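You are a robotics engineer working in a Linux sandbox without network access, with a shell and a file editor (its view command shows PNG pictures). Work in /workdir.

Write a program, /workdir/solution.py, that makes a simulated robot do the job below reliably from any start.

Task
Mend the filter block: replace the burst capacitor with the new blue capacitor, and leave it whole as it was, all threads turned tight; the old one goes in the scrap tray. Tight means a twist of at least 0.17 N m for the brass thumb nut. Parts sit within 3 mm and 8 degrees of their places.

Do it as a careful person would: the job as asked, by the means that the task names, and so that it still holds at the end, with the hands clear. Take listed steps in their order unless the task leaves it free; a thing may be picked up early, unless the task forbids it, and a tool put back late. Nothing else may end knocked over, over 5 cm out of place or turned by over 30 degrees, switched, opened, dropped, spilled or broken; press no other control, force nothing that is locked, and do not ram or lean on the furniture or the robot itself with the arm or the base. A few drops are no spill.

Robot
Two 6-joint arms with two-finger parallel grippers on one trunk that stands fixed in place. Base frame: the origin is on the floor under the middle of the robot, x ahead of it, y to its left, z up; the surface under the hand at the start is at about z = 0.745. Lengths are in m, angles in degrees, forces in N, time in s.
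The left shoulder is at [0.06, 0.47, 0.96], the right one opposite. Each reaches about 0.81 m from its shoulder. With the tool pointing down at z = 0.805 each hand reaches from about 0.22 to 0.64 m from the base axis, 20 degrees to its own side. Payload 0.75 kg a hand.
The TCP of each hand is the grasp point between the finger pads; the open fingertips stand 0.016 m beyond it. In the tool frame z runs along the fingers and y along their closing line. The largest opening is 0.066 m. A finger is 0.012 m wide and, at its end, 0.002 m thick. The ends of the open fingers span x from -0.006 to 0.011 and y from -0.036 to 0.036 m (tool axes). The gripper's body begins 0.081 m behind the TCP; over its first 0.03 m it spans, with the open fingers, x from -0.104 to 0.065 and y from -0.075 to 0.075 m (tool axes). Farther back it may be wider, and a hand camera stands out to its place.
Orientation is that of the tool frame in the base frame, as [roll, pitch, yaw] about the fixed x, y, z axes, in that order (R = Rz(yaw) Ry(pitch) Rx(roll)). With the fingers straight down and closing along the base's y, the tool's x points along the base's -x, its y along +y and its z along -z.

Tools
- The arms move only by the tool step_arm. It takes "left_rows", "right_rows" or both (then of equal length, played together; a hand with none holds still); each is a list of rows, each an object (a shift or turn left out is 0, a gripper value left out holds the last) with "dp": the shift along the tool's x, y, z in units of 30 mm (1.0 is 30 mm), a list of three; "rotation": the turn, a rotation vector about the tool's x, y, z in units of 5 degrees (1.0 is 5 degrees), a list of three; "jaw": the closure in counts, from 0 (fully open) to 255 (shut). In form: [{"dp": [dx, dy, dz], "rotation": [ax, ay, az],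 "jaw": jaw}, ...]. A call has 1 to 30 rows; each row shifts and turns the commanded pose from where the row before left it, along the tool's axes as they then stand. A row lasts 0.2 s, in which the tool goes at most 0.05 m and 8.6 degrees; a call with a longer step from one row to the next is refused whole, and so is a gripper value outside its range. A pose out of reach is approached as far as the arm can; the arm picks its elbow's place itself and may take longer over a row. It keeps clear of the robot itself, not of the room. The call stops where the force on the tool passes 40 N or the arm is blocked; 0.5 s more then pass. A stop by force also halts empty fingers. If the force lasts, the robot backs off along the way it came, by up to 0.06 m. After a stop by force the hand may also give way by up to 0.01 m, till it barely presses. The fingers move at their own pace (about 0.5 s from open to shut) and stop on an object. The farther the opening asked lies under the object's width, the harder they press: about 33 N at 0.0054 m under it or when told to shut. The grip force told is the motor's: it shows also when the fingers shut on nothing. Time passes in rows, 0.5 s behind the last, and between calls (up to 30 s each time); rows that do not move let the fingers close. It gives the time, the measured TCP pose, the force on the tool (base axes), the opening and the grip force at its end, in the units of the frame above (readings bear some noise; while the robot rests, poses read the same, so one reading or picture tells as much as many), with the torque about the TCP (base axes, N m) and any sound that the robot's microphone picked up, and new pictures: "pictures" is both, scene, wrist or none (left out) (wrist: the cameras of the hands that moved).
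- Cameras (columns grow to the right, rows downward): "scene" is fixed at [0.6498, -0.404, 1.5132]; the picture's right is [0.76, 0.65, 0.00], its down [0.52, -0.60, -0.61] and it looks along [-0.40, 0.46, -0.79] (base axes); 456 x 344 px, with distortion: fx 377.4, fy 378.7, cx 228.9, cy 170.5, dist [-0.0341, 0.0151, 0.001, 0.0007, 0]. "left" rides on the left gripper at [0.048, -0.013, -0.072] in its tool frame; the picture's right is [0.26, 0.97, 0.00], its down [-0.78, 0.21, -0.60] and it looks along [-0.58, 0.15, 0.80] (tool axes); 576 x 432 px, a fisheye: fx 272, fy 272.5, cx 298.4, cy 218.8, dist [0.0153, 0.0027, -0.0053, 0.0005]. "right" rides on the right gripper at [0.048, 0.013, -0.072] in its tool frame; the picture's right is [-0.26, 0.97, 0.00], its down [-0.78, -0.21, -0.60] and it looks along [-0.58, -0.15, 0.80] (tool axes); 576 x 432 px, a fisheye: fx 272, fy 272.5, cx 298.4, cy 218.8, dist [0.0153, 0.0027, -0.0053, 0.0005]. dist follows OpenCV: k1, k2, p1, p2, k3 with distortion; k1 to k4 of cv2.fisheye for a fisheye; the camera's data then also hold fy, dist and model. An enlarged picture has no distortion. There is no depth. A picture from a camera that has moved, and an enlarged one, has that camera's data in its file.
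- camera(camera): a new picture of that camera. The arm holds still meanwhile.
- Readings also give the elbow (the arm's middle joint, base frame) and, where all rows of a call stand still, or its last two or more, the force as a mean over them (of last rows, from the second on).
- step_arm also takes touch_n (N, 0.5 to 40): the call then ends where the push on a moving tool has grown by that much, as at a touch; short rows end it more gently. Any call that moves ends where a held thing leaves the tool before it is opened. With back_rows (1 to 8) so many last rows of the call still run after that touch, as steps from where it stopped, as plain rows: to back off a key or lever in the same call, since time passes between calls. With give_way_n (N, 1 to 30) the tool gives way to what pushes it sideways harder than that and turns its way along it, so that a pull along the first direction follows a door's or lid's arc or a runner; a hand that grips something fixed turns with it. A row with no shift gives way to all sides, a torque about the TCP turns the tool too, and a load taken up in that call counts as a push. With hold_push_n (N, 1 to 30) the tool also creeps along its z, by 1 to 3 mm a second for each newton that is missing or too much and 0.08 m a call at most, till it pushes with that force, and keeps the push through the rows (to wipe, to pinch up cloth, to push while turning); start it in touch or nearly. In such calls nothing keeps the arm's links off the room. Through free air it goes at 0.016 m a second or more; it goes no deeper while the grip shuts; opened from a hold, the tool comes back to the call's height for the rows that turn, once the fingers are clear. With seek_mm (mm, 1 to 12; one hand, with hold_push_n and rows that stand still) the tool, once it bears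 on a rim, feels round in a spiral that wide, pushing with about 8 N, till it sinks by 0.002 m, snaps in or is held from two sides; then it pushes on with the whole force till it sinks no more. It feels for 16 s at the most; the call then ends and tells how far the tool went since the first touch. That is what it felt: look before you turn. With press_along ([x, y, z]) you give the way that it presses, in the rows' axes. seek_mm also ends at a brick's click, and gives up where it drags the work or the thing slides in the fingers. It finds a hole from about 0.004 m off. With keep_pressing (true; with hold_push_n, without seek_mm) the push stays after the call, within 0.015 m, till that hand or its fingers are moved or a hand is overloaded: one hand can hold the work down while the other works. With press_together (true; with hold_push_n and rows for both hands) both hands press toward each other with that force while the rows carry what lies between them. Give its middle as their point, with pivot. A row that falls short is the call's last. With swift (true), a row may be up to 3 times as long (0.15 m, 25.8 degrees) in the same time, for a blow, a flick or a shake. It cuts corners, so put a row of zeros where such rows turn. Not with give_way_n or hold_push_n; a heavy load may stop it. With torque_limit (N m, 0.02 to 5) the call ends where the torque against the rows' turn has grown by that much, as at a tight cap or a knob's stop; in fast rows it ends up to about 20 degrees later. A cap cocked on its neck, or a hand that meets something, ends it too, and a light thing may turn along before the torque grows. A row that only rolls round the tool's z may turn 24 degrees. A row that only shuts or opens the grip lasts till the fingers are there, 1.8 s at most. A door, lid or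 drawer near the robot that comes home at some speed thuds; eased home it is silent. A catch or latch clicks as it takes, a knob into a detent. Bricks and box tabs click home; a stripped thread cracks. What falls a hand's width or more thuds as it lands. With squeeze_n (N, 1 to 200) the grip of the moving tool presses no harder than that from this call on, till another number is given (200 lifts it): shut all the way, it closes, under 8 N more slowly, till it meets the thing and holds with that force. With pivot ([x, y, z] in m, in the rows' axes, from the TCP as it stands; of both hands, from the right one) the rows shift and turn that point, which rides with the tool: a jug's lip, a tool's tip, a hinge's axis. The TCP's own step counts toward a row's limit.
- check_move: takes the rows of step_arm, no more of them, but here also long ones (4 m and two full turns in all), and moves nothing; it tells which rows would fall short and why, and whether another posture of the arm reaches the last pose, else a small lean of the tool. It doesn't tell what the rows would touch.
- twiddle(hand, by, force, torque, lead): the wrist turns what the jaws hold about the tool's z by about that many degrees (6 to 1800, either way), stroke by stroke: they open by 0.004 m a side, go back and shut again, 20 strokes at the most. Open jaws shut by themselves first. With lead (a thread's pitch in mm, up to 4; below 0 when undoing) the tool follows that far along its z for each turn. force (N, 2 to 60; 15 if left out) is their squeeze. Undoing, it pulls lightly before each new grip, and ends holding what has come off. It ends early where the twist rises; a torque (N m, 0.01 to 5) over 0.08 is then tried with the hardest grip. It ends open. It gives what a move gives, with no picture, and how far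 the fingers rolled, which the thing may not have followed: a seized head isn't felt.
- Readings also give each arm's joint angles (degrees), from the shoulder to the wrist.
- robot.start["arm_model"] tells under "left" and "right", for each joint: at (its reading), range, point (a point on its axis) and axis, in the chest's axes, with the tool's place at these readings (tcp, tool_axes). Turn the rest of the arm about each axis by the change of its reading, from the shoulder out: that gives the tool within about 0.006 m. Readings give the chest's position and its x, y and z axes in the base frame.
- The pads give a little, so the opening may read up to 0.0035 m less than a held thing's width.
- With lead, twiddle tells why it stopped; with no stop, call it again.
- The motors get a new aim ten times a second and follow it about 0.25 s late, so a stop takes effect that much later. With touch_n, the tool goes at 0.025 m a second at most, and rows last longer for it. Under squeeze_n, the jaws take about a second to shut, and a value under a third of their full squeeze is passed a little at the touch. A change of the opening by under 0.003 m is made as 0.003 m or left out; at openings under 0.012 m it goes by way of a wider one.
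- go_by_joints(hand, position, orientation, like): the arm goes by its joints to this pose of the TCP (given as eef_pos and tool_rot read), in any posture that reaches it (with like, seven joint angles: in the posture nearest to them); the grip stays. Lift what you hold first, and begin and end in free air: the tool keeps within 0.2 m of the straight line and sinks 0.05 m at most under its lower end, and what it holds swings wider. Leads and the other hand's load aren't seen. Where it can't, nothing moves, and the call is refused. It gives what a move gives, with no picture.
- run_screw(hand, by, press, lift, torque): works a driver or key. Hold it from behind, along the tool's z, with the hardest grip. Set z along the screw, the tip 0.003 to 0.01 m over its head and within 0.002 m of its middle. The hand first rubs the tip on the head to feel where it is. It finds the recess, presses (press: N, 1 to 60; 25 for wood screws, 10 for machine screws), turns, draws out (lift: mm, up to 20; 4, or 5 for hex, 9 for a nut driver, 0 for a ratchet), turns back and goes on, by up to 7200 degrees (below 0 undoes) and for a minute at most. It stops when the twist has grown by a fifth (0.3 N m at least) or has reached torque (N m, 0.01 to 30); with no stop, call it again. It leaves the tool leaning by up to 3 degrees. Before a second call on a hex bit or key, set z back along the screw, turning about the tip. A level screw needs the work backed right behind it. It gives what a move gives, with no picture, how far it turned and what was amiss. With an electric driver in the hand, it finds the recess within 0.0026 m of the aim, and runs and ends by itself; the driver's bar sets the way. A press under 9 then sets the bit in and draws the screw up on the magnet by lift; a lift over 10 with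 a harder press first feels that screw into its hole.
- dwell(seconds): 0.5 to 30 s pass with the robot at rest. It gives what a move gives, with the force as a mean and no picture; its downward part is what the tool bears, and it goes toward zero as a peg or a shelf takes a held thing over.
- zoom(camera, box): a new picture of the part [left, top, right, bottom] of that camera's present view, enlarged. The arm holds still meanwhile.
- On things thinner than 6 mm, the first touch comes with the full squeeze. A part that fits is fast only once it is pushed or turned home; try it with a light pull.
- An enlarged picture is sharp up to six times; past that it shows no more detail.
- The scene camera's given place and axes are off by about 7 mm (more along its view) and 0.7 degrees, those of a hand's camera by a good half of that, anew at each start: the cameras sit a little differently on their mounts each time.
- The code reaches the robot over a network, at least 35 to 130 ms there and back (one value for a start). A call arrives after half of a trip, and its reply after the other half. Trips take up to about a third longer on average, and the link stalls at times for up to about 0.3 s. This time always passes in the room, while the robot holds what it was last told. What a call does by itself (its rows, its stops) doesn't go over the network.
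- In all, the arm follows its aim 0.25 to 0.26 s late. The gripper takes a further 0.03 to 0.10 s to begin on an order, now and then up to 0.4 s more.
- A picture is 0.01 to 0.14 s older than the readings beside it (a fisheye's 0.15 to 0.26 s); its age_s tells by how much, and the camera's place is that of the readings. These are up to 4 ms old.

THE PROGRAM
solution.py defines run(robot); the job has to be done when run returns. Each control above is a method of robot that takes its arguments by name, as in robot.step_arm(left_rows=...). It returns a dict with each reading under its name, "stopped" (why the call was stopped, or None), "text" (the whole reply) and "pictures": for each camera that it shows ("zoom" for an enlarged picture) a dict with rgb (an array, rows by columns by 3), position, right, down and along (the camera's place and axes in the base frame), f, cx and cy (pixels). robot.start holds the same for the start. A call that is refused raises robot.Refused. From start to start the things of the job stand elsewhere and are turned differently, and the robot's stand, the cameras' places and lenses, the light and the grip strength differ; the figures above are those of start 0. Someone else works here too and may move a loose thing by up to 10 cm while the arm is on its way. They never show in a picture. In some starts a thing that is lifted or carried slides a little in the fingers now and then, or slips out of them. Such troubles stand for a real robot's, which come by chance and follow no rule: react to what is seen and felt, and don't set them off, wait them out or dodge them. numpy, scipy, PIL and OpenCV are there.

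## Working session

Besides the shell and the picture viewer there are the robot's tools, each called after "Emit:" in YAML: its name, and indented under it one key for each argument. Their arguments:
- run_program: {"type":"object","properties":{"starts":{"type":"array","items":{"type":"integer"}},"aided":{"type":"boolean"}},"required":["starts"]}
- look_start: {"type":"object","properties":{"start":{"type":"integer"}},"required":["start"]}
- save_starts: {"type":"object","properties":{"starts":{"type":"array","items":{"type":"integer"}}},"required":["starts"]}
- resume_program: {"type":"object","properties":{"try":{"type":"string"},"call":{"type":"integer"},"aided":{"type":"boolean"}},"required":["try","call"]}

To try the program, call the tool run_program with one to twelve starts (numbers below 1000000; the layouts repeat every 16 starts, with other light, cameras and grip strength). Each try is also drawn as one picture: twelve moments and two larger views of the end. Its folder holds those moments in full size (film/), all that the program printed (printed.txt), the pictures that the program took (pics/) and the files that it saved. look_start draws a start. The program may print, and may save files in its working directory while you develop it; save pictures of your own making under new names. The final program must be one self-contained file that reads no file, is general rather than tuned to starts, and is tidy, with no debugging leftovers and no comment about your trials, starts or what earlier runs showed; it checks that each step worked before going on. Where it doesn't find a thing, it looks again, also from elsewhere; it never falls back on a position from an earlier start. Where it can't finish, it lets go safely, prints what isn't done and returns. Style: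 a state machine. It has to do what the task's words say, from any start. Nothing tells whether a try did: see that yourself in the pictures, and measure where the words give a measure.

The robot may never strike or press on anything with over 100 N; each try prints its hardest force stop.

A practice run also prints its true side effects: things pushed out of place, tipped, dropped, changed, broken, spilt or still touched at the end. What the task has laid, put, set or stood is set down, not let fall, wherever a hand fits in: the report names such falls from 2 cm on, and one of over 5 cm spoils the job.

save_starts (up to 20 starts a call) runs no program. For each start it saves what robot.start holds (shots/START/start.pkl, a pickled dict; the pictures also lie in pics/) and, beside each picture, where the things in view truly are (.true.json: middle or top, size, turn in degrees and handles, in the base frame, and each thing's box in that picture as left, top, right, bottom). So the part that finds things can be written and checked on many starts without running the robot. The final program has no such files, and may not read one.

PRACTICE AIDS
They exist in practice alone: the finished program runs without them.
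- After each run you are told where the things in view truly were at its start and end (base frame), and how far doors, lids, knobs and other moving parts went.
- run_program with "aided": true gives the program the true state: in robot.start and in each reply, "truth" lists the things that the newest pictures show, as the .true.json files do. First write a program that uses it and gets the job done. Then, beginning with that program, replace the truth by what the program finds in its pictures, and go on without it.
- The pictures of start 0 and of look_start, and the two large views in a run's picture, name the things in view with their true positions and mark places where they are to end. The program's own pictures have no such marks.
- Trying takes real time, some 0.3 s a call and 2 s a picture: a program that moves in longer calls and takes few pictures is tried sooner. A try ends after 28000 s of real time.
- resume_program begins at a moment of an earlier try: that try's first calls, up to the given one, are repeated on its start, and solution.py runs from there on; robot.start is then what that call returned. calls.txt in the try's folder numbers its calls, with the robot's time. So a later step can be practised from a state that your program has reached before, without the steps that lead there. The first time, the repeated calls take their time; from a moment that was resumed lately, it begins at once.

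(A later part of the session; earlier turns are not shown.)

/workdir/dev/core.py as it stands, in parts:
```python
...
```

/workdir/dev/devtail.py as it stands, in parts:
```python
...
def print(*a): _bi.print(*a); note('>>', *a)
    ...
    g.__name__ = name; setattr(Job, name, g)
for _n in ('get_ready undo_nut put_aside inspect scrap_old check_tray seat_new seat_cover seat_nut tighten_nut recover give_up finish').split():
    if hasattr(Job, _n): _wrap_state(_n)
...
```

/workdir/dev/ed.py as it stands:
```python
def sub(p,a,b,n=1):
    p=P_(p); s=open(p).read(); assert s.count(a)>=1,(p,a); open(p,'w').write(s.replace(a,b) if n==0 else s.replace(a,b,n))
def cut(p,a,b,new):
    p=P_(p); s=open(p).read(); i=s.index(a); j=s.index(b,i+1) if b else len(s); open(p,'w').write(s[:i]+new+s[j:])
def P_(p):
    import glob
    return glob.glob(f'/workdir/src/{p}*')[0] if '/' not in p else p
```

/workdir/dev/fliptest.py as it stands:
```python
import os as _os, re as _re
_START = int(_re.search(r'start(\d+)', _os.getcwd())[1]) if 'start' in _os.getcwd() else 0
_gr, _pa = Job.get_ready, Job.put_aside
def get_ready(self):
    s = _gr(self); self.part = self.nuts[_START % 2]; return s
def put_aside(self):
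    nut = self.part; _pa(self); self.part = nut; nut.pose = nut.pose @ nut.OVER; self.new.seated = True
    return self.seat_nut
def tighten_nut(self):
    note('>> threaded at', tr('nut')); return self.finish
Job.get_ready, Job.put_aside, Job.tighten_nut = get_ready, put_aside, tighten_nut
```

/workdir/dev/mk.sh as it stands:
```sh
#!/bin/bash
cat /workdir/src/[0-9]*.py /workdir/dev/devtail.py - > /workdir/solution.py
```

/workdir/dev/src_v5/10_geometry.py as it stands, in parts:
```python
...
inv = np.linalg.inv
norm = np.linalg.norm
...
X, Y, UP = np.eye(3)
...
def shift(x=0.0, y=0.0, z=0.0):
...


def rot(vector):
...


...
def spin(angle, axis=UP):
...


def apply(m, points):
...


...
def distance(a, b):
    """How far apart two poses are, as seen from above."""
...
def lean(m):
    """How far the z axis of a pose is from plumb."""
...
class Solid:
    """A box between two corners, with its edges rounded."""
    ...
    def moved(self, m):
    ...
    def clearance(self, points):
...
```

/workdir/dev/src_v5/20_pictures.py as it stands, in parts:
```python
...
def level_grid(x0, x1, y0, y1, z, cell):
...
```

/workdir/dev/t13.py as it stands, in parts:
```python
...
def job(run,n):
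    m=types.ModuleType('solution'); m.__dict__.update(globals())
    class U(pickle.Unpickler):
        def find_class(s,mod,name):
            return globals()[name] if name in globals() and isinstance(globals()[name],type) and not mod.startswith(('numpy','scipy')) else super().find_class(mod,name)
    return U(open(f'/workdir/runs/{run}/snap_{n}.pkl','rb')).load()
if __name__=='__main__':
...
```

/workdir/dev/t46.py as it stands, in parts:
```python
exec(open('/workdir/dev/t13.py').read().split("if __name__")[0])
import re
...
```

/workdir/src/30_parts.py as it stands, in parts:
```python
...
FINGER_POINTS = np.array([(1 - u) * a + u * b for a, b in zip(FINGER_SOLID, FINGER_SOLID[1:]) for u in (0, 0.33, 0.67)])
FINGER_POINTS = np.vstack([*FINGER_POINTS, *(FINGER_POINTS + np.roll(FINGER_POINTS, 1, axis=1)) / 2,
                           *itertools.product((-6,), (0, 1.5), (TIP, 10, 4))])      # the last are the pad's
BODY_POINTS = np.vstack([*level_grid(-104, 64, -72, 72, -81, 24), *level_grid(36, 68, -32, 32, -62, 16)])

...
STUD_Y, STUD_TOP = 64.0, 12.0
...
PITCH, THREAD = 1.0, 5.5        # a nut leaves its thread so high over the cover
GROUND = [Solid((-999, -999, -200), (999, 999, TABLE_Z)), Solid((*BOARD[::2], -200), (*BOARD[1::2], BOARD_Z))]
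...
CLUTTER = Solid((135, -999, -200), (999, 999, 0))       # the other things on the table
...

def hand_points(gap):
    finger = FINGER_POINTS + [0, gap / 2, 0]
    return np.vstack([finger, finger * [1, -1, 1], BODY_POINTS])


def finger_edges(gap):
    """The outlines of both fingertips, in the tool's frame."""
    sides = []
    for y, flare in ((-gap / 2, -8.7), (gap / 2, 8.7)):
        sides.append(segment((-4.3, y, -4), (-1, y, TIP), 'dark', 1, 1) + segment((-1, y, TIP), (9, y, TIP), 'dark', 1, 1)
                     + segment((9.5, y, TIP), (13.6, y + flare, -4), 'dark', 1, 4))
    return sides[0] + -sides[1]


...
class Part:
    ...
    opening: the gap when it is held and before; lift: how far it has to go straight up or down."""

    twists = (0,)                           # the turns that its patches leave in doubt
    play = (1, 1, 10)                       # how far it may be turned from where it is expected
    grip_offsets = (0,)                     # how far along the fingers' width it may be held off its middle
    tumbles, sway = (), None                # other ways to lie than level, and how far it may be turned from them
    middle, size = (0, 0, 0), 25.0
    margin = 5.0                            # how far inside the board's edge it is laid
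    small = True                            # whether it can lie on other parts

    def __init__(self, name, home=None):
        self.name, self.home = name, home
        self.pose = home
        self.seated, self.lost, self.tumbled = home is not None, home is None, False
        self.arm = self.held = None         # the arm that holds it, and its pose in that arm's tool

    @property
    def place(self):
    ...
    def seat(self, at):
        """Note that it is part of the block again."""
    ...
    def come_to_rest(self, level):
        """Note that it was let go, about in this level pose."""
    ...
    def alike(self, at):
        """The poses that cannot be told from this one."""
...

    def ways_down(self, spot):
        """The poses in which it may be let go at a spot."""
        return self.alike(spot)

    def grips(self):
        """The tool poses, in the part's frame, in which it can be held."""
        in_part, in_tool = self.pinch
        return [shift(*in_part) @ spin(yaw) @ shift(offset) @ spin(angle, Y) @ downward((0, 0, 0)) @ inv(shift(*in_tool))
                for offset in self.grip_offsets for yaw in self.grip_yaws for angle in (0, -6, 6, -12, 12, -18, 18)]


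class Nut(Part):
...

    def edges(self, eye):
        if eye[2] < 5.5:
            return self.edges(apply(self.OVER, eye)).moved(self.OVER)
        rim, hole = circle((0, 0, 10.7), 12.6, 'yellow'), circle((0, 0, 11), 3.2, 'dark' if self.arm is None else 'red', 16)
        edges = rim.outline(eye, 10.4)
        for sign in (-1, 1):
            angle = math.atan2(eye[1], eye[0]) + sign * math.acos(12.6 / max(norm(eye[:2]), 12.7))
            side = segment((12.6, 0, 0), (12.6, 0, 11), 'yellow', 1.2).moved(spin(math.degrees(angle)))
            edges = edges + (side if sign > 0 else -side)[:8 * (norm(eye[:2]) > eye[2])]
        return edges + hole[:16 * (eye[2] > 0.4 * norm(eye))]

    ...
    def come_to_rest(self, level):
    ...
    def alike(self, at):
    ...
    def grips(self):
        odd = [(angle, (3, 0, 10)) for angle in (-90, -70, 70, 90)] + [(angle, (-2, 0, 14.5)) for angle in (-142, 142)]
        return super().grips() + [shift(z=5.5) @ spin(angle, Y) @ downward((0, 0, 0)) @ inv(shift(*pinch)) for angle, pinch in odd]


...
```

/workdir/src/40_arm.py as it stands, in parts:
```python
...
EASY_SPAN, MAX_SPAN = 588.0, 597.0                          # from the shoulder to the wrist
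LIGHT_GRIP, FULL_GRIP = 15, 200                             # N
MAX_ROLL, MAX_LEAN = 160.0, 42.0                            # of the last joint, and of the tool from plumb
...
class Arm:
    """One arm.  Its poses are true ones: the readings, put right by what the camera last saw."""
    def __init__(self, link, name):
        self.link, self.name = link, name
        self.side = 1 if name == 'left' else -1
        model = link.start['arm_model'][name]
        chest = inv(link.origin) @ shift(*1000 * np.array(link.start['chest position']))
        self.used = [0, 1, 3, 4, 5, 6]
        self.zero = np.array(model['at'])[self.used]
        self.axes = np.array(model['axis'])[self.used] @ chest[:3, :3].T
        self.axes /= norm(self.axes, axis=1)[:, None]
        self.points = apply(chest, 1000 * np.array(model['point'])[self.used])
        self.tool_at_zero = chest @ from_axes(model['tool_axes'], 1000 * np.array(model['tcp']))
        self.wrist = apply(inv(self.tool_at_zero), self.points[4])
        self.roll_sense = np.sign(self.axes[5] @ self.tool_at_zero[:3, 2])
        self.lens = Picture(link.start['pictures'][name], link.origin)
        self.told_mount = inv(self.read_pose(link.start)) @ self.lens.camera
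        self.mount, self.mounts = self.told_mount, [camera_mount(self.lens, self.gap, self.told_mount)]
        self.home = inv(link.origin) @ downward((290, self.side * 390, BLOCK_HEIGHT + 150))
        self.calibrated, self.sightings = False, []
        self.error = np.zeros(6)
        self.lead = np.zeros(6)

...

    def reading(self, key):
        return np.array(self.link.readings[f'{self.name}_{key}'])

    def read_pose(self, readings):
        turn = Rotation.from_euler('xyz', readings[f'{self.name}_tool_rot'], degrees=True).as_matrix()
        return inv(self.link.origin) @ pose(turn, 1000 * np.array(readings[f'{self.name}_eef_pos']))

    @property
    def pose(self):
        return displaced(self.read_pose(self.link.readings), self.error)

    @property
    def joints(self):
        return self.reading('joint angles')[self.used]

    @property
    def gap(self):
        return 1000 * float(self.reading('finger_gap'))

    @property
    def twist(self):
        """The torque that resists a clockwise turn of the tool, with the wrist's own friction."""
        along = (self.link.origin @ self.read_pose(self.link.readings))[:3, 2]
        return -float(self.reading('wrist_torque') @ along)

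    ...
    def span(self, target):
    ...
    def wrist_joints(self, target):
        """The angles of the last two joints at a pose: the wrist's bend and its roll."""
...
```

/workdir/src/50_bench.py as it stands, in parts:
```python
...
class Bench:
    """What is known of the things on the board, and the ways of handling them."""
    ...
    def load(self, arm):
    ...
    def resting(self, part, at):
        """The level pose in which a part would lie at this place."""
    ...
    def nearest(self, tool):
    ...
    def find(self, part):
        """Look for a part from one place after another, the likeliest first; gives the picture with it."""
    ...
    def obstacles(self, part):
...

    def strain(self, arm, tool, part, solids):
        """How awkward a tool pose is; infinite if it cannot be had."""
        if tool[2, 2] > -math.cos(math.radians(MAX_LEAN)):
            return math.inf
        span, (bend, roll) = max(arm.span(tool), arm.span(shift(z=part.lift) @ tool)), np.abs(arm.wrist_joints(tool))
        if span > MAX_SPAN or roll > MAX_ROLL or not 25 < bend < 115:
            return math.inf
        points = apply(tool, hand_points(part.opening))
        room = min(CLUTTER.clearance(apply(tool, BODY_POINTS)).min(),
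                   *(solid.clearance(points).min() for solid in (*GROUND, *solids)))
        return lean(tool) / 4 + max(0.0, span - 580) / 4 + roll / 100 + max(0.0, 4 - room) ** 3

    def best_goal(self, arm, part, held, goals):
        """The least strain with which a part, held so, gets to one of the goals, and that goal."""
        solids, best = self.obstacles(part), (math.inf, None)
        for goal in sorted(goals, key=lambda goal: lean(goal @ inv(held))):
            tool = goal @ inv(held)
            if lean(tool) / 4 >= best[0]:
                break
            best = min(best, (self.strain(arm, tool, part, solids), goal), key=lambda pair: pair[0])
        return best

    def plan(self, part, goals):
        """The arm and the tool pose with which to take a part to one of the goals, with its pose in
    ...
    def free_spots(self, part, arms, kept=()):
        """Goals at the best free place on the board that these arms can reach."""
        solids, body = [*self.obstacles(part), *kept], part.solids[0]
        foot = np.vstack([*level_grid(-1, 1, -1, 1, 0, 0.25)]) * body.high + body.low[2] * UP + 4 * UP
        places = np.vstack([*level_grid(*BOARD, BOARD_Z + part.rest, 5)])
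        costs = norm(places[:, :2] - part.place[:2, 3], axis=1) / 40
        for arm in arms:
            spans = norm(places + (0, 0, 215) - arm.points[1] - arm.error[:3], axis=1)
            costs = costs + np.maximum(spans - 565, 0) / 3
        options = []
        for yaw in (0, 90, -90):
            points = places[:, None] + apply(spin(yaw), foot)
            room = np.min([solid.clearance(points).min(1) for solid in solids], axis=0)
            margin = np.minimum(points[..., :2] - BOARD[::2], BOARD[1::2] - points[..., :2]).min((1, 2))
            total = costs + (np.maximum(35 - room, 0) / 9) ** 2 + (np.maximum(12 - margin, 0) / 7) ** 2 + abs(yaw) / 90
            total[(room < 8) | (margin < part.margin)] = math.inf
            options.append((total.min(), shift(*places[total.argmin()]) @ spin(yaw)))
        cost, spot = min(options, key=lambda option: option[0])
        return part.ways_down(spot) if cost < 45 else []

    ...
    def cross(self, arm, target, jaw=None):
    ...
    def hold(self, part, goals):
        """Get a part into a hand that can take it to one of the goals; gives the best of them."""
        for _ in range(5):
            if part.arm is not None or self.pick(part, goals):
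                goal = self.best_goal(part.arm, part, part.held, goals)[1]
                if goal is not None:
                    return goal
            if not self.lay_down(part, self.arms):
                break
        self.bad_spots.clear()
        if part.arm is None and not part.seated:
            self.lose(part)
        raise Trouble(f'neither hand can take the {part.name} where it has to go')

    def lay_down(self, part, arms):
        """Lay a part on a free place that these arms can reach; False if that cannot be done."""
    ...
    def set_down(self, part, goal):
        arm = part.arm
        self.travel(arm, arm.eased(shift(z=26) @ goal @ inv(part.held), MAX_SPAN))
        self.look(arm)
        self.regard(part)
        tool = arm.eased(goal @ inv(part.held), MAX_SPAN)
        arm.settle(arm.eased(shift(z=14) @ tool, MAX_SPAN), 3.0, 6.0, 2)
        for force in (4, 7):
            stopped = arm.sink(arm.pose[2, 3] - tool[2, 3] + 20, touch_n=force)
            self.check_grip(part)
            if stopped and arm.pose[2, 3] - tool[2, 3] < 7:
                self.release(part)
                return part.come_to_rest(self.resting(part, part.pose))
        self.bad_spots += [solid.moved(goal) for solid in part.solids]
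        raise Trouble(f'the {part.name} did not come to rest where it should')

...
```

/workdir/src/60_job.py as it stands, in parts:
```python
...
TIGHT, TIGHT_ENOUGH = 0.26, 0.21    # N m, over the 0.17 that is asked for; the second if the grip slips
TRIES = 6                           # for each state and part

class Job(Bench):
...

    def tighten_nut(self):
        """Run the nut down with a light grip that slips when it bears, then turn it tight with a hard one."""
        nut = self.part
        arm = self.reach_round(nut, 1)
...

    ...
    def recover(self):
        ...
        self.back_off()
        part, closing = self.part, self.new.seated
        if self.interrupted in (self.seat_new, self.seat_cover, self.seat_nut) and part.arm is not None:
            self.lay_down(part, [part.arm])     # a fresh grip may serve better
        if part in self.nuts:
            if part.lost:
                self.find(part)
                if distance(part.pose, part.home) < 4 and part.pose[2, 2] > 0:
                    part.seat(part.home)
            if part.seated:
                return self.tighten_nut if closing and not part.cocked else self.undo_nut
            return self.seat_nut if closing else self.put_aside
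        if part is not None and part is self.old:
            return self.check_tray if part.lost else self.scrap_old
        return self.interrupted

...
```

```bash
cd /workdir && grep -n "hand_points\|BODY_POINTS" src/* && python3 - <<'E'
exec(open('/workdir/dev/ed.py').read())
sub('30',"BODY_POINTS = np.vstack([*level_grid(-104, 64, -72, 72, -81, 24), *level_grid(36, 68, -32, 32, -62, 16)])",
"""BODY = Solid((-104, -75, -140), (65, 75, -81))
BODY_POINTS = np.vstack([*level_grid(-104, 64, -72, 72, -81, 24), *level_grid(36, 68, -32, 32, -62, 16)])""")
cut('30',"def hand_points","def finger_edges","")
cut('50',"    def strain(self","    def best_goal",'''    def strain(self, arm, tool, part, solids):
        """How awkward a tool pose is; infinite if it cannot be had."""
        if tool[2, 2] > -math.cos(math.radians(MAX_LEAN)) or norm((apply(tool, arm.wrist) - arm.chest)[:2]) < TRUNK:
            return math.inf
        span, (bend, roll) = max(arm.span(tool), arm.span(shift(z=part.lift) @ tool)), np.abs(arm.wrist_joints(tool))
        if span > MAX_SPAN or roll > MAX_ROLL or not 25 < bend < 115:
            return math.inf
        finger = FINGER_POINTS + [0, part.opening / 2, 0]
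        points = apply(tool, np.vstack([finger, finger * [1, -1, 1], BODY_POINTS]))
        fingers, body = np.split(np.min([solid.clearance(points) for solid in (*GROUND, *solids)], axis=0), [2 * len(finger)])
        room = min(fingers.min(), body.min() - 8, CLUTTER.clearance(points[2 * len(finger):]).min() - 8,
                   BODY.moved(tool).clearance([(0, y, STUD_TOP) for y in (-STUD_Y, STUD_Y)]).min() - 8)
        return lean(tool) / 4 + max(0.0, span - 580) / 4 + roll / 100 + max(0.0, 4 - room) ** 3

''')
sub('40',"LIGHT_GRIP, FULL","TRUNK = 235.0                                               # the wrist keeps so far from the robot's axis\nLIGHT_GRIP, FULL")
sub('40',"        self.used = [0, 1, 3, 4, 5, 6]","        self.chest, self.used = chest[:3, 3], [0, 1, 3, 4, 5, 6]")
sub('50',"            if not self.lay_down(part, self.arms):","            if not any(self.lay_down(part, arms) for arms in (self.arms, self.arms[:1], self.arms[1:])):")
sub('50',"(np.maximum(35 - room, 0) / 9) ** 2","(np.maximum(wanted - room, 0) * 4 / wanted) ** 2")
sub('50',"        options = []\n        for yaw in (0, 90, -90):","        wanted, options = 80 if part.place[2, 2] < -0.5 and part in self.nuts else 36, []\n        for yaw in (0, 90, -90):")
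sub('50',"if stopped and arm.pose[2, 3] - tool[2, 3] < 7:","if stopped and arm.pose[2, 3] - tool[2, 3] < 7 + lean(tool) / 6:")
sub('60',"TRIES = 6 ","TRIES = 8 ")
sub('/workdir/dev/t13.py',"    return U(open(f'/workdir/runs/{run}/snap_{n}.pkl','rb')).load()","""    J=U(open(f'/workdir/runs/{run}/snap_{n}.pkl','rb')).load()
    for a in J.arms: a.chest=apply(inv(J.link.origin),1000*np.array(J.link.start['chest position']))
    return J""")
E
cat > dev/t45.py <<'E'
exec(open('/workdir/dev/t13.py').read().split("if __name__")[0])
import re,time
# flip plans
seen=set(); todo=[]
for d in sorted(glob.glob('/workdir/runs/041*'))[1:]+sorted(glob.glob('/workdir/runs/038*'))+sorted(glob.glob('/workdir/runs/039*'))+sorted(glob.glob('/workdir/runs/035*')):
    T=open(d+'/trace.txt').read(); run=d.split('/')[-1]; lay=int(run.split('start')[1])%16
    ms=re.findall('== tighten_nut at call (\\d+)',T)
    if len(ms)==2 and lay not in seen: seen.add(lay); todo+=[(run,lay,m) for m in ms]
for run,lay,m in todo[int(sys.argv[1])::2]:
        J=job(run,int(m)); nut=J.part; t=time.time(); out=f'{lay} {nut.name[0]}'
        arm=J.nearest(nut.home@nut.grips()[0]); nut.arm=arm; nut.held=inv(nut.grips()[0])@nut.OVER; nut.seated=False
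        c,g=J.best_goal(arm,nut,nut.held,J.free_spots(nut,[arm])); nut.lay(g); out+=f' {arm.name[0]} {g[:2,3].round()}'
        for k in range(4):
            goals=nut.alike(nut.home@shift(z=THREAD)); p=J.plan(nut,goals)
            if p is not None: out+=' | OK'; break
            for arms in (J.arms,J.arms[:1],J.arms[1:]):
                goals=J.free_spots(nut,arms); p=J.plan(nut,goals)
                if p is not None: break
                out+=' x'
            if p is None: out+=' | none'; break
            arm,tool,held=p; S=J.obstacles(nut); c,g=J.best_goal(arm,nut,held,goals)
            out+=f' | {arm.name[0]} {lean(tool):2.0f} s{J.strain(arm,tool,nut,S):3.0f} > {g[:2,3].round()} tilt {math.degrees(math.acos(g[2,2])):.0f} lean {lean(g@inv(held)):2.0f} s{c:3.0f}'
            nut.pose=g; nut.come_to_rest(J.resting(nut,g))
            if nut.tumbled: nut.pose=g@shift(z=5.5)@pose(g[:3,:3].T@rot(-13*np.cross(UP,g[:3,2])/norm(np.cross(UP,g[:3,2])))@g[:3,:3])@shift(z=-5.5)
        print(out,f'{time.time()-t:.0f}s')
E
(python3 dev/t45.py 0 > /tmp/a.txt & python3 dev/t45.py 1 > /tmp/b.txt; wait); cat /tmp/a.txt /tmp/b.txt
```

```text
src/30_parts.py:11:BODY_POINTS = np.vstack([*level_grid(-104, 64, -72, 72, -81, 24), *level_grid(36, 68, -32, 32, -62, 16)])
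src/30_parts.py:35:def hand_points(gap):
src/30_parts.py:37:    return np.vstack([finger, finger * [1, -1, 1], BODY_POINTS])
src/50_bench.py:175:        points = apply(tool, hand_points(part.opening))
src/50_bench.py:176:        room = min(CLUTTER.clearance(apply(tool, BODY_POINTS)).min(),
3 l l [-62. 200.] | l 38 s 20 > [-82. -73.] tilt 103 lean 39 s 11 | r  0 s  0 > [-82. -75.] tilt 55 lean 35 s 10 | OK 12s
4 l l [-62. 200.] | l 38 s 20 > [-82.  17.] tilt 103 lean 39 s 11 | r  0 s  0 > [-81.  17.] tilt 55 lean 35 s 10 | OK 13s
5 l l [-62. 200.] x | l 38 s 19 > [-65. 195.] tilt 103 lean 39 s 11 | l 20 s  5 > [ -79. -146.] tilt 55 lean 15 s  4 | OK 15s
6 l l [-62. 200.] | l 38 s 20 > [-82.  22.] tilt 103 lean 39 s 11 | l  0 s  1 > [-82.  25.] tilt 55 lean 35 s 10 | OK 12s
7 l l [-62. 200.] x | l 38 s 20 > [-59. 205.] tilt 103 lean 39 s 11 | l 20 s  5 > [-81.  32.] tilt 55 lean 15 s  4 | OK 15s
8 l l [-62. 200.] | l 38 s 19 > [-80.  20.] tilt 103 lean 39 s 11 x x x | none 18s
9 l l [-62. 200.] | l 38 s 19 > [ -82. -173.] tilt 103 lean 39 s 11 | r  0 s  0 > [ -81. -173.] tilt 55 lean 35 s 10 | OK 11s
10 l l [-62. 200.] | l 38 s 19 > [ -82. -137.] tilt 103 lean 39 s 11 | r 20 s  6 > [ -79. -144.] tilt 55 lean 15 s  4 | OK 11s
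11 l l [-62. 200.] | l 38 s 19 > [-80. -70.] tilt 103 lean 39 s 15 | l  0 s  3 > [-79. -74.] tilt 55 lean 35 s 12 | OK 13s
12 l l [-62. 200.] x | l 38 s 20 > [-59. 205.] tilt 103 lean 39 s 11 | l 20 s  5 > [-81.  27.] tilt 55 lean 15 s  4 | OK 16s
13 l l [-62. 200.] | l 38 s 20 > [-82. -18.] tilt 103 lean 39 s 11 | r  0 s  0 > [-81. -18.] tilt 55 lean 35 s 10 | OK 12s
14 l l [-62. 200.] x | l 38 s 20 > [-67. 197.] tilt 103 lean 39 s 11 | l 20 s  5 > [-82. -60.] tilt 55 lean 15 s  4 | OK 15s
15 l l [-62. 200.] x | l 38 s 19 > [-59. 205.] tilt 103 lean 39 s 11 | l 20 s  6 > [-72.  25.] tilt 55 lean 15 s 21 | OK 17s
1 l l [-62. 200.] | l 38 s 20 > [ -82. -147.] tilt 103 lean 39 s 11 | r 20 s  6 > [ -79. -154.] tilt 55 lean 15 s  4 | OK 12s
2 l l [-62. 200.] | l 38 s 19 > [-80.  15.] tilt 103 lean 39 s 11 x x x | none 19s
3 r l [-67. 200.] | l 38 s 20 > [-82. -63.] tilt 103 lean 39 s 11 | r  0 s  0 > [-81. -67.] tilt 55 lean 35 s  9 | OK 10s
4 r r [ -77. -150.] | r 38 s 20 > [-82.   8.] tilt 103 lean 39 s 11 | l  0 s  0 > [-81.  12.] tilt 55 lean 35 s 10 | OK 12s
5 r l [-67. 200.] x | l 38 s 19 > [-70. 195.] tilt 103 lean 39 s 11 | l 20 s  5 > [ -79. -146.] tilt 55 lean 15 s  4 | OK 17s
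6 r r [ -77. -150.] | r 38 s 20 > [-82. -17.] tilt 103 lean 39 s 11 | l  0 s  0 > [-82. -15.] tilt 55 lean 35 s 10 | OK 13s
7 r r [ -77. -150.] x x | r 38 s 20 > [ -82. -150.] tilt 103 lean 39 s 11 | r 20 s  6 > [-81. -18.] tilt 55 lean 15 s  4 | OK 19s
8 r r [ -77. -150.] x x x | none 14s
9 r l [-67. 200.] | l 38 s 19 > [ -82. -173.] tilt 103 lean 39 s 11 | r  0 s  0 > [ -81. -173.] tilt 55 lean 35 s 10 | OK 11s
10 r l [-67. 200.] | l 38 s 19 > [ -82. -148.] tilt 103 lean 39 s 11 | r  0 s  0 > [ -77. -150.] tilt 55 lean 35 s 10 | OK 12s
11 r l [-67. 200.] | l 38 s 19 > [-80. -40.] tilt 103 lean 39 s 11 x x x | none 20s
12 r r [ -77. -150.] | r 38 s 20 > [-80. -15.] tilt 103 lean 39 s 11 x x x | none 20s
13 r r [ -77. -150.] | r 38 s 20 > [-82. -17.] tilt 103 lean 39 s 11 | l  0 s  0 > [-81. -17.] tilt 55 lean 35 s 10 | OK 10s
14 r r [ -77. -150.] | r 38 s 20 > [-82. -17.] tilt 103 lean 39 s 11 | l  0 s  0 > [-81. -22.] tilt 55 lean 35 s 10 | OK 12s
15 r r [ -77. -150.] x x x | none 15s
1 r l [-67. 200.] | l 38 s 20 > [ -82. -147.] tilt 103 lean 39 s 11 | r 20 s  6 > [ -79. -154.] tilt 55 lean 15 s  4 | OK 13s
2 r r [ -77. -150.] x x | r 38 s 20 > [ -80. -145.] tilt 103 lean 39 s 11 | r 20 s  6 > [-81. -22.] tilt 55 lean 15 s  4 | OK 19s
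```

```bash
cd /workdir && python3 - <<'E'
exec(open('/workdir/dev/ed.py').read())
cut('30',"    def ways_down(self, spot):\n        \"\"\"One that is up","    def grips",'''    def tilted(self, spot, tilt):
        """The poses in which it touches down at a spot, tilted so far from upright."""
        return [spot @ shift(z=13 if tilt % 180 else 5.5) @ spin(yaw) @ spin(angle, Y) @ shift(z=-5.5)
                for angle in {-tilt, tilt} for yaw in range(0, 360, 30)]

    def ways_down(self, spot):
        """One that was picked up on its rim is let go so tilted that it topples over."""
        return self.tilted(spot, 180) if self.upside_down else self.tilted(spot, 0) + self.tilted(spot, 55)

''')
sub('30','''    def edges(self, eye):
        if eye[2] < 5.5:''','''    @property
    def upside_down(self):
        return self.place[2, 2] < -0.7

    @property
    def elbow_room(self):
        return 36.0 if self.place[2, 2] > 0.7 else 90.0

    def edges(self, eye):
        if eye[2] < 5.5:''')
sub('30',"    small = True  ","    elbow_room = 36.0                       # and how far from other things, if that can be done\n    small = True  ")
sub('50',"        wanted, options = 80 if part.place[2, 2] < -0.5 and part in self.nuts else 36, []\n","        options = []\n")
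sub('50',"total = costs + (np.maximum(wanted - room, 0) * 4 / wanted) ** 2 + (np.maximum(12 - margin, 0) / 7) ** 2 + abs(yaw) / 90",
"total = costs + np.maximum(4 - 4 * room / part.elbow_room, 0) ** 2 + (np.maximum(12 - margin, 0) / 7) ** 2 + abs(yaw) / 90")
sub('60','''    def tighten_nut(self):''','''    def turn_nut(self):
        """Stand a nut that is upside down on its rim, on the open side of the board; from there it is toppled."""
        nut = self.part
        self.set_down(nut, self.hold(nut, self.free_spots(nut, self.arms[:1])))
        self.set_down(nut, self.hold(nut, nut.tilted(self.resting(nut, nut.pose), 103)))
        return self.seat_nut

    def tighten_nut(self):''')
cut('60',"        part, closing = self.part, self.new.seated\n","        if part is not None and part is self.old",'''        part, closing = self.part, self.new.seated
        if part in self.nuts and part.lost:
            self.find(part)
        if part in self.nuts and part.upside_down:
            return self.turn_nut
        if self.interrupted in (self.seat_new, self.seat_cover, self.seat_nut) and part.arm is not None:
            self.lay_down(part, [part.arm])     # a fresh grip may serve better
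        if part in self.nuts:
            if part.arm is None and distance(part.pose, part.home) < 4:
                part.seat(part.home)
                return self.tighten_nut if closing and not part.cocked else self.undo_nut
            return self.seat_nut if closing else self.put_aside
''')
sub('/workdir/dev/devtail.py',"seat_nut tighten_nut","seat_nut turn_nut tighten_nut")
E
sed -n '/def recover/,/def give_up/p' src/60_job.py
cat > dev/t45.py <<'E'
exec(open('/workdir/dev/t13.py').read().split("if __name__")[0])
import re,time
# flip plans, with the moves left out
seen=set(); todo=[]
for d in sorted(glob.glob('/workdir/runs/041*'))[1:]+sorted(glob.glob('/workdir/runs/038*'))+sorted(glob.glob('/workdir/runs/039*'))+sorted(glob.glob('/workdir/runs/035*')):
    T=open(d+'/trace.txt').read(); run=d.split('/')[-1]; lay=int(run.split('start')[1])%16
    ms=re.findall('== tighten_nut at call (\\d+)',T)
    if len(ms)==2 and lay not in seen: seen.add(lay); todo+=[(run,lay,m) for m in ms]
OUT=[]
def pick(J,part,goals):
    p=J.plan(part,goals)
    if p is None: OUT.append('x'); return False
    arm,tool,held=p; OUT.append(f'| {arm.name[0]} {lean(tool):.0f} s{J.strain(arm,tool,part,J.obstacles(part)):.0f}'); part.arm,part.held=arm,held; arm.P=tool; return True
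def set_down(J,nut,g):
    tool=g@inv(nut.held); OUT.append(f'> {g[:2,3].round()} t{math.degrees(math.acos(g[2,2])):.0f} l{lean(tool):.0f} s{J.strain(nut.arm,tool,nut,J.obstacles(nut)):.0f}')
    nut.arm.P=tool; nut.lay(g); nut.come_to_rest(J.resting(nut,g))
    if nut.tumbled: nut.pose=g@shift(z=5.5)@pose(g[:3,:3].T@rot(-13*np.cross(UP,g[:3,2])/norm(np.cross(UP,g[:3,2])))@g[:3,:3])@shift(z=-5.5)
Bench.pick,Bench.set_down=pick,set_down; Arm.pose=property(lambda s:s.P)
for run,lay,m in todo[int(sys.argv[1])::2]:
        J=job(run,int(m)); nut=J.part; t=time.time(); OUT[:]=[f'{lay} {nut.name[0]}']
        arm=J.nearest(nut.home@nut.grips()[0]); arm.P=shift(z=30)@nut.home@nut.grips()[0]; nut.arm=arm; nut.held=inv(nut.grips()[0])@nut.OVER; nut.seated=False
        try: J.turn_nut(); J.hold(nut,nut.alike(nut.home@shift(z=THREAD))); OUT.append('OK')
        except Trouble as e: OUT.append('FAIL')
        print(*OUT,f'{time.time()-t:.0f}s')
E
(python3 dev/t45.py 0 > /tmp/a.txt & python3 dev/t45.py 1 > /tmp/b.txt; wait); cat /tmp/a.txt /tmp/b.txt | sed 's/  */ /g; s/\[ /[/g; s/\.//g'
```

```text
    def recover(self):
        """Take the job up again where things now stand."""
        self.back_off()
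        part, closing = self.part, self.new.seated
        if part in self.nuts and part.lost:
            self.find(part)
        if part in self.nuts and part.upside_down:
            return self.turn_nut
        if self.interrupted in (self.seat_new, self.seat_cover, self.seat_nut) and part.arm is not None:
            self.lay_down(part, [part.arm])     # a fresh grip may serve better
        if part in self.nuts:
            if part.arm is None and distance(part.pose, part.home) < 4:
                part.seat(part.home)
                return self.tighten_nut if closing and not part.cocked else self.undo_nut
            return self.seat_nut if closing else self.put_aside
        if part is not None and part is self.old:
            return self.check_tray if part.lost else self.scrap_old
        return self.interrupted

    def give_up(self):
3 l > [-72 210] t180 l0 s0 | l 38 s20 > [-77 207] t103 l39 s11 x | l 20 s5 > [-81 -68] t55 l15 s4 | l 0 s1 OK 6s
4 l > [-72 210] t180 l0 s0 | l 38 s20 > [-77 207] t103 l39 s11 x | l 20 s6 > [-81 22] t55 l15 s4 | l 0 s0 OK 7s
5 l > [-72 210] t180 l0 s0 | l 38 s19 > [-75 205] t103 l39 s11 x | l 20 s5 > [-79 -146] t55 l15 s4 | l 0 s0 OK 7s
6 l > [-72 210] t180 l0 s0 | l 38 s20 > [-77 207] t103 l39 s11 x | l 20 s5 > [-81 27] t55 l15 s4 | l 0 s0 OK 6s
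7 l > [-72 210] t180 l0 s0 | l 38 s20 > [-69 215] t103 l39 s11 x | l 20 s5 > [-81 32] t55 l15 s4 | l 0 s0 OK 7s
8 l > [-72 210] t180 l0 s0 | l 38 s19 > [-69 215] t103 l39 s11 x | l 20 s5 > [-81 27] t55 l15 s4 | l 0 s0 OK 6s
9 l > [-72 210] t180 l0 s0 | l 38 s19 > [-75 205] t103 l39 s11 x | l 20 s5 > [-79 -166] t55 l15 s4 | l 0 s0 OK 6s
10 l > [-72 210] t180 l0 s0 | l 38 s19 > [-75 205] t103 l39 s11 x | l 20 s5 > [-79 -136] t55 l15 s4 | l 0 s0 OK 7s
11 l > [-72 210] t180 l0 s0 | l 38 s19 > [-69 215] t103 l39 s11 x | l 20 s5 > [-81 -63] t55 l15 s4 | l 0 s1 OK 6s
12 l > [-72 210] t180 l0 s0 | l 38 s20 > [-69 215] t103 l39 s11 x | l 20 s5 > [-81 27] t55 l15 s4 | l 0 s0 OK 7s
13 l > [-72 210] t180 l0 s0 | l 38 s20 > [-77 207] t103 l39 s11 x | l 20 s5 > [-81 -13] t55 l15 s4 | l 0 s0 OK 6s
14 l > [-72 210] t180 l0 s0 | l 38 s20 > [-77 207] t103 l39 s11 x | l 20 s5 > [-82 -60] t55 l15 s4 | l 0 s1 OK 6s
15 l > [-72 210] t180 l0 s0 | l 38 s19 > [-69 215] t103 l39 s11 x | l 20 s6 > [-72 25] t55 l15 s21 | l 0 s0 OK 6s
1 l > [-72 210] t180 l0 s0 | l 38 s20 > [-72 215] t103 l39 s11 x | l 0 s1 > [-81 -148] t55 l35 s9 | l 0 s3 OK 6s
2 l > [-72 210] t180 l0 s0 | l 38 s19 > [-77 207] t103 l39 s11 x | l 20 s5 > [-81 22] t55 l15 s4 | l 0 s0 OK 6s
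3 r > [-72 205] t180 l0 s0 | l 38 s20 > [-77 202] t103 l39 s11 x | l 20 s5 > [-81 -58] t55 l15 s4 | l 0 s0 OK 6sTraceback (most recent call last):
  File "/workdir/dev/t45.py", line 22, in <module>
    try: J.turn_nut(); J.hold(nut,nut.alike(nut.home@shift(z=THREAD))); OUT.append('OK')
         ~~~~~~~~~~^^
  File "<string>", line 1635, in turn_nut
  File "<string>", line 1335, in hold
  File "<string>", line 1335, in <genexpr>
  File "<string>", line 1349, in lay_down
  File "/workdir/dev/t45.py", line 15, in set_down
    tool=g@inv(nut.held); OUT.append(f'> {g[:2,3].round()} t{math.degrees(math.acos(g[2,2])):.0f} l{lean(tool):.0f} s{J.strain(nut.arm,tool,nut,J.obstacles(nut)):.0f}')
                                                                          ~~~~~~~~~^^^^^^^^
ValueError: math domain error
```

```bash
cd /workdir && sed -i 's/math.acos(g\[2,2\])/math.acos(g[2,2]*.99999)/' dev/t45.py && python3 dev/t45.py 1 | sed 's/  */ /g; s/\[ /[/g; s/\.//g'; python3 dev/t28.py
```

```text
3 r > [-72 205] t180 l0 s0 | l 38 s20 > [-77 202] t103 l39 s11 x | l 20 s5 > [-81 -58] t55 l15 s4 | l 0 s0 OK 7s
4 r > [-77 5] t180 l0 s0 | l 38 s20 > [-72 205] t180 l38 s20 | l 38 s20 > [-77 202] t103 l39 s11 x | l 20 s6 > [-81 22] t55 l15 s4 | r 0 s0 OK 9s
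5 r > [-72 205] t180 l0 s0 | l 38 s19 > [-75 200] t103 l39 s11 x | l 20 s5 > [-79 -146] t55 l15 s4 | l 0 s0 OK 6s
6 r > [-77 -20] t180 l0 s0 | l 38 s20 > [-72 205] t180 l38 s20 | l 38 s20 > [-77 202] t103 l39 s11 x | l 20 s5 > [-81 -8] t55 l15 s4 | r 0 s0 OK 10s
7 r > [-77 -20] t180 l0 s0 x x x x FAIL 15s
8 r > [-77 -20] t180 l0 s0 x x x x FAIL 15s
9 r > [-72 205] t180 l0 s0 | l 38 s19 > [-75 200] t103 l39 s11 x | l 20 s5 > [-79 -166] t55 l15 s4 | l 0 s0 OK 6s
10 r > [-72 205] t180 l0 s0 | l 38 s19 > [-75 200] t103 l39 s11 x | l 20 s5 > [-79 -136] t55 l15 s4 | l 0 s0 OK 6s
11 r > [-72 205] t180 l0 s0 | l 38 s19 > [-69 210] t103 l39 s11 x | l 20 s5 > [-81 -33] t55 l15 s4 | l 0 s0 OK 6s
12 r > [-77 -20] t180 l0 s0 | r 38 s20 > [-72 205] t180 l38 s21 | l 38 s20 > [-69 210] t103 l39 s11 x | l 20 s5 > [-81 22] t55 l15 s4 | r 0 s0 OK 9s
13 r > [-77 -20] t180 l0 s0 | l 38 s20 > [-72 205] t180 l38 s20 | l 38 s20 > [-77 202] t103 l39 s11 x | l 20 s5 > [-81 -13] t55 l15 s4 | r 0 s0 OK 8s
14 r > [-77 -20] t180 l0 s0 | l 38 s20 > [-72 205] t180 l38 s20 | l 38 s20 > [-77 202] t103 l39 s11 x | l 20 s5 > [-81 -18] t55 l15 s4 | r 0 s0 OK 9s
15 r > [-77 -20] t180 l0 s0 x x x x FAIL 18s
1 r > [-72 205] t180 l0 s0 | l 38 s20 > [-72 210] t103 l39 s11 x | l 0 s1 > [-81 -148] t55 l35 s9 | l 0 s3 OK 8s
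2 r > [-77 -20] t180 l0 s0 x x x x FAIL 19s
start18 |  r off   0 lean  8 s  2.6 > lean  0 s  0.2 1.2s | REGRIP l off -14 lean  0 s  0.8 > lean  4 s  2.9 4.9s
start22 |  r off   0 lean 14 s  4.8 > lean  2 s  0.5 1.3s |  l off   0 lean  0 s  0.4 > lean  0 s  0.7 0.9s
start23 |  r off   0 lean  0 s  0.6 > lean  1 s  0.3 1.6s |  l off   0 lean 12 s 23.2 > lean  0 s  1.2 1.4s
start26 |  l off   0 lean  0 s  0.4 > lean 20 s  6.0 1.4s |  l off   0 lean  0 s  0.6 > lean  0 s  0.4 0.7s
start57 |  l off   0 lean  0 s  0.4 > lean 10 s  4.2 1.0s |  l off   0 lean  0 s  0.4 > lean  0 s  0.4 0.7s
start58 |  l off   0 lean  0 s  0.4 > lean 20 s  6.0 1.1s |  l off   0 lean  0 s  0.5 > lean  0 s  0.4 0.7s
start59 |  r off  -0 lean 20 s  6.2 > lean  1 s  0.4 1.4s |  l off   0 lean  0 s  0.4 > lean  0 s  0.5 0.7s
start60 |  r off   0 lean  0 s  0.6 > lean  0 s  0.1 1.2s |  l off   0 lean  0 s  0.5 > lean  0 s  2.0 0.7s
start61 |  r off   0 lean 10 s  3.8 > lean  4 s  1.0 1.3s |  l off   0 lean  0 s  0.5 > lean  0 s  0.5 1.2s
start62 |  r off   0 lean 14 s  4.8 > lean  2 s  0.6 1.1s |  l off   0 lean  0 s  1.2 > lean  0 s  0.5 0.7s
start63 |  r off   0 lean  0 s  0.6 > lean  0 s  0.2 1.4s |  l off   0 lean  0 s  0.2 > lean  0 s  0.6 0.6s
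start65 |  l off   0 lean  0 s  0.4 > lean 30 s 10.3 1.2s |  l off   0 lean  0 s  0.5 > lean  0 s  0.4 0.7s
start21 |  l off   0 lean  0 s  0.5 > lean 20 s  5.1 1.1s |  l off   0 lean  1 s  0.3 > lean  0 s  1.3 0.8s
start24 |  r off   0 lean  4 s  2.2 > lean  0 s  0.1 1.6s |  l off   0 lean  0 s  1.1 > lean  0 s  0.5 1.3s
start27 |  r off  -0 lean 20 s  6.5 > lean  2 s  0.6 1.9s |  l off   0 lean  0 s  0.4 > lean  0 s  0.5 1.1s
start30 |  r off   0 lean 14 s  4.8 > lean  3 s  0.7 1.4s |  l off   0 lean  0 s  1.2 > lean  0 s  0.5 0.7s
start33 |  l off   0 lean  0 s  0.4 > lean 30 s  9.8 1.2s |  l off   0 lean  1 s  0.7 > lean  0 s  0.4 0.7s
start49 |  l off   0 lean  0 s  0.4 > lean 30 s  9.8 1.2s |  l off   0 lean  0 s  0.6 > lean  0 s  0.4 0.7s
start20 |  r off   0 lean  4 s  1.5 > lean  0 s  0.1 0.8s |  l off   0 lean  6 s  1.5 > lean 10 s  4.0 0.6s
start3 |  l off   0 lean  6 s  2.7 > lean 36 s 10.8 1.3s |  l off   0 lean  0 s  0.6 > lean  0 s  0.5 0.7s
```

```bash
cd /workdir && python3 - <<'E'
exec(open('/workdir/dev/ed.py').read())
sub('30',"for angle in (-142, 142)]","for angle in (-142, 142, 180)]")
sub('/workdir/dev/fliptest.py',"    return self.seat_nut\n","    return self.turn_nut\n")
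sub('/workdir/dev/fliptest.py',"self.nuts[_START % 2]","self.nuts[_START not in (16, 19)]")
E
python3 dev/t45.py 1 | sed 's/  */ /g; s/\[ /[/g; s/\.//g' | grep -v "^[0-9]* r > .-72"; dev/mk.sh < dev/fliptest.py
```

```text
4 r > [-77 5] t180 l0 s0 | l 0 s0 > [-72 205] t180 l0 s0 | l 38 s20 > [-77 202] t103 l39 s11 x | l 20 s6 > [-81 22] t55 l15 s4 | r 0 s0 OK 11s
6 r > [-77 -20] t180 l0 s0 | l 0 s0 > [-72 205] t180 l0 s0 | l 38 s20 > [-77 202] t103 l39 s11 x | l 20 s5 > [-81 -8] t55 l15 s4 | r 0 s0 OK 10s
7 r > [-77 -20] t180 l0 s0 | l 0 s0 > [-72 205] t180 l0 s0 | l 38 s20 > [-69 210] t103 l39 s11 x | l 20 s5 > [-81 22] t55 l15 s4 | r 0 s0 OK 10s
8 r > [-77 -20] t180 l0 s0 | l 0 s0 > [-72 205] t180 l0 s0 | l 38 s19 > [-69 210] t103 l39 s11 x | l 20 s5 > [-81 17] t55 l15 s4 | r 0 s0 OK 10s
12 r > [-77 -20] t180 l0 s0 | l 0 s0 > [-72 205] t180 l0 s0 | l 38 s20 > [-69 210] t103 l39 s11 x | l 20 s5 > [-81 22] t55 l15 s4 | r 0 s0 OK 11s
13 r > [-77 -20] t180 l0 s0 | l 0 s0 > [-72 205] t180 l0 s0 | l 38 s20 > [-77 202] t103 l39 s11 x | l 20 s5 > [-81 -13] t55 l15 s4 | r 0 s0 OK 11s
14 r > [-77 -20] t180 l0 s0 | l 0 s0 > [-72 205] t180 l0 s0 | l 38 s20 > [-77 202] t103 l39 s11 x | l 20 s5 > [-81 -18] t55 l15 s4 | r 0 s0 OK 11s
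15 r > [-77 -20] t180 l0 s0 | l 0 s0 > [-72 205] t180 l0 s0 | l 38 s19 > [-69 210] t103 l39 s11 x | l 20 s6 > [-72 20] t55 l15 s21 | r 0 s1 OK 12s
2 r > [-77 -20] t180 l0 s0 | l 0 s0 > [-72 205] t180 l0 s0 | l 38 s19 > [-77 202] t103 l39 s11 x | l 20 s5 > [-81 22] t55 l15 s4 | r 0 s0 OK 10s
```

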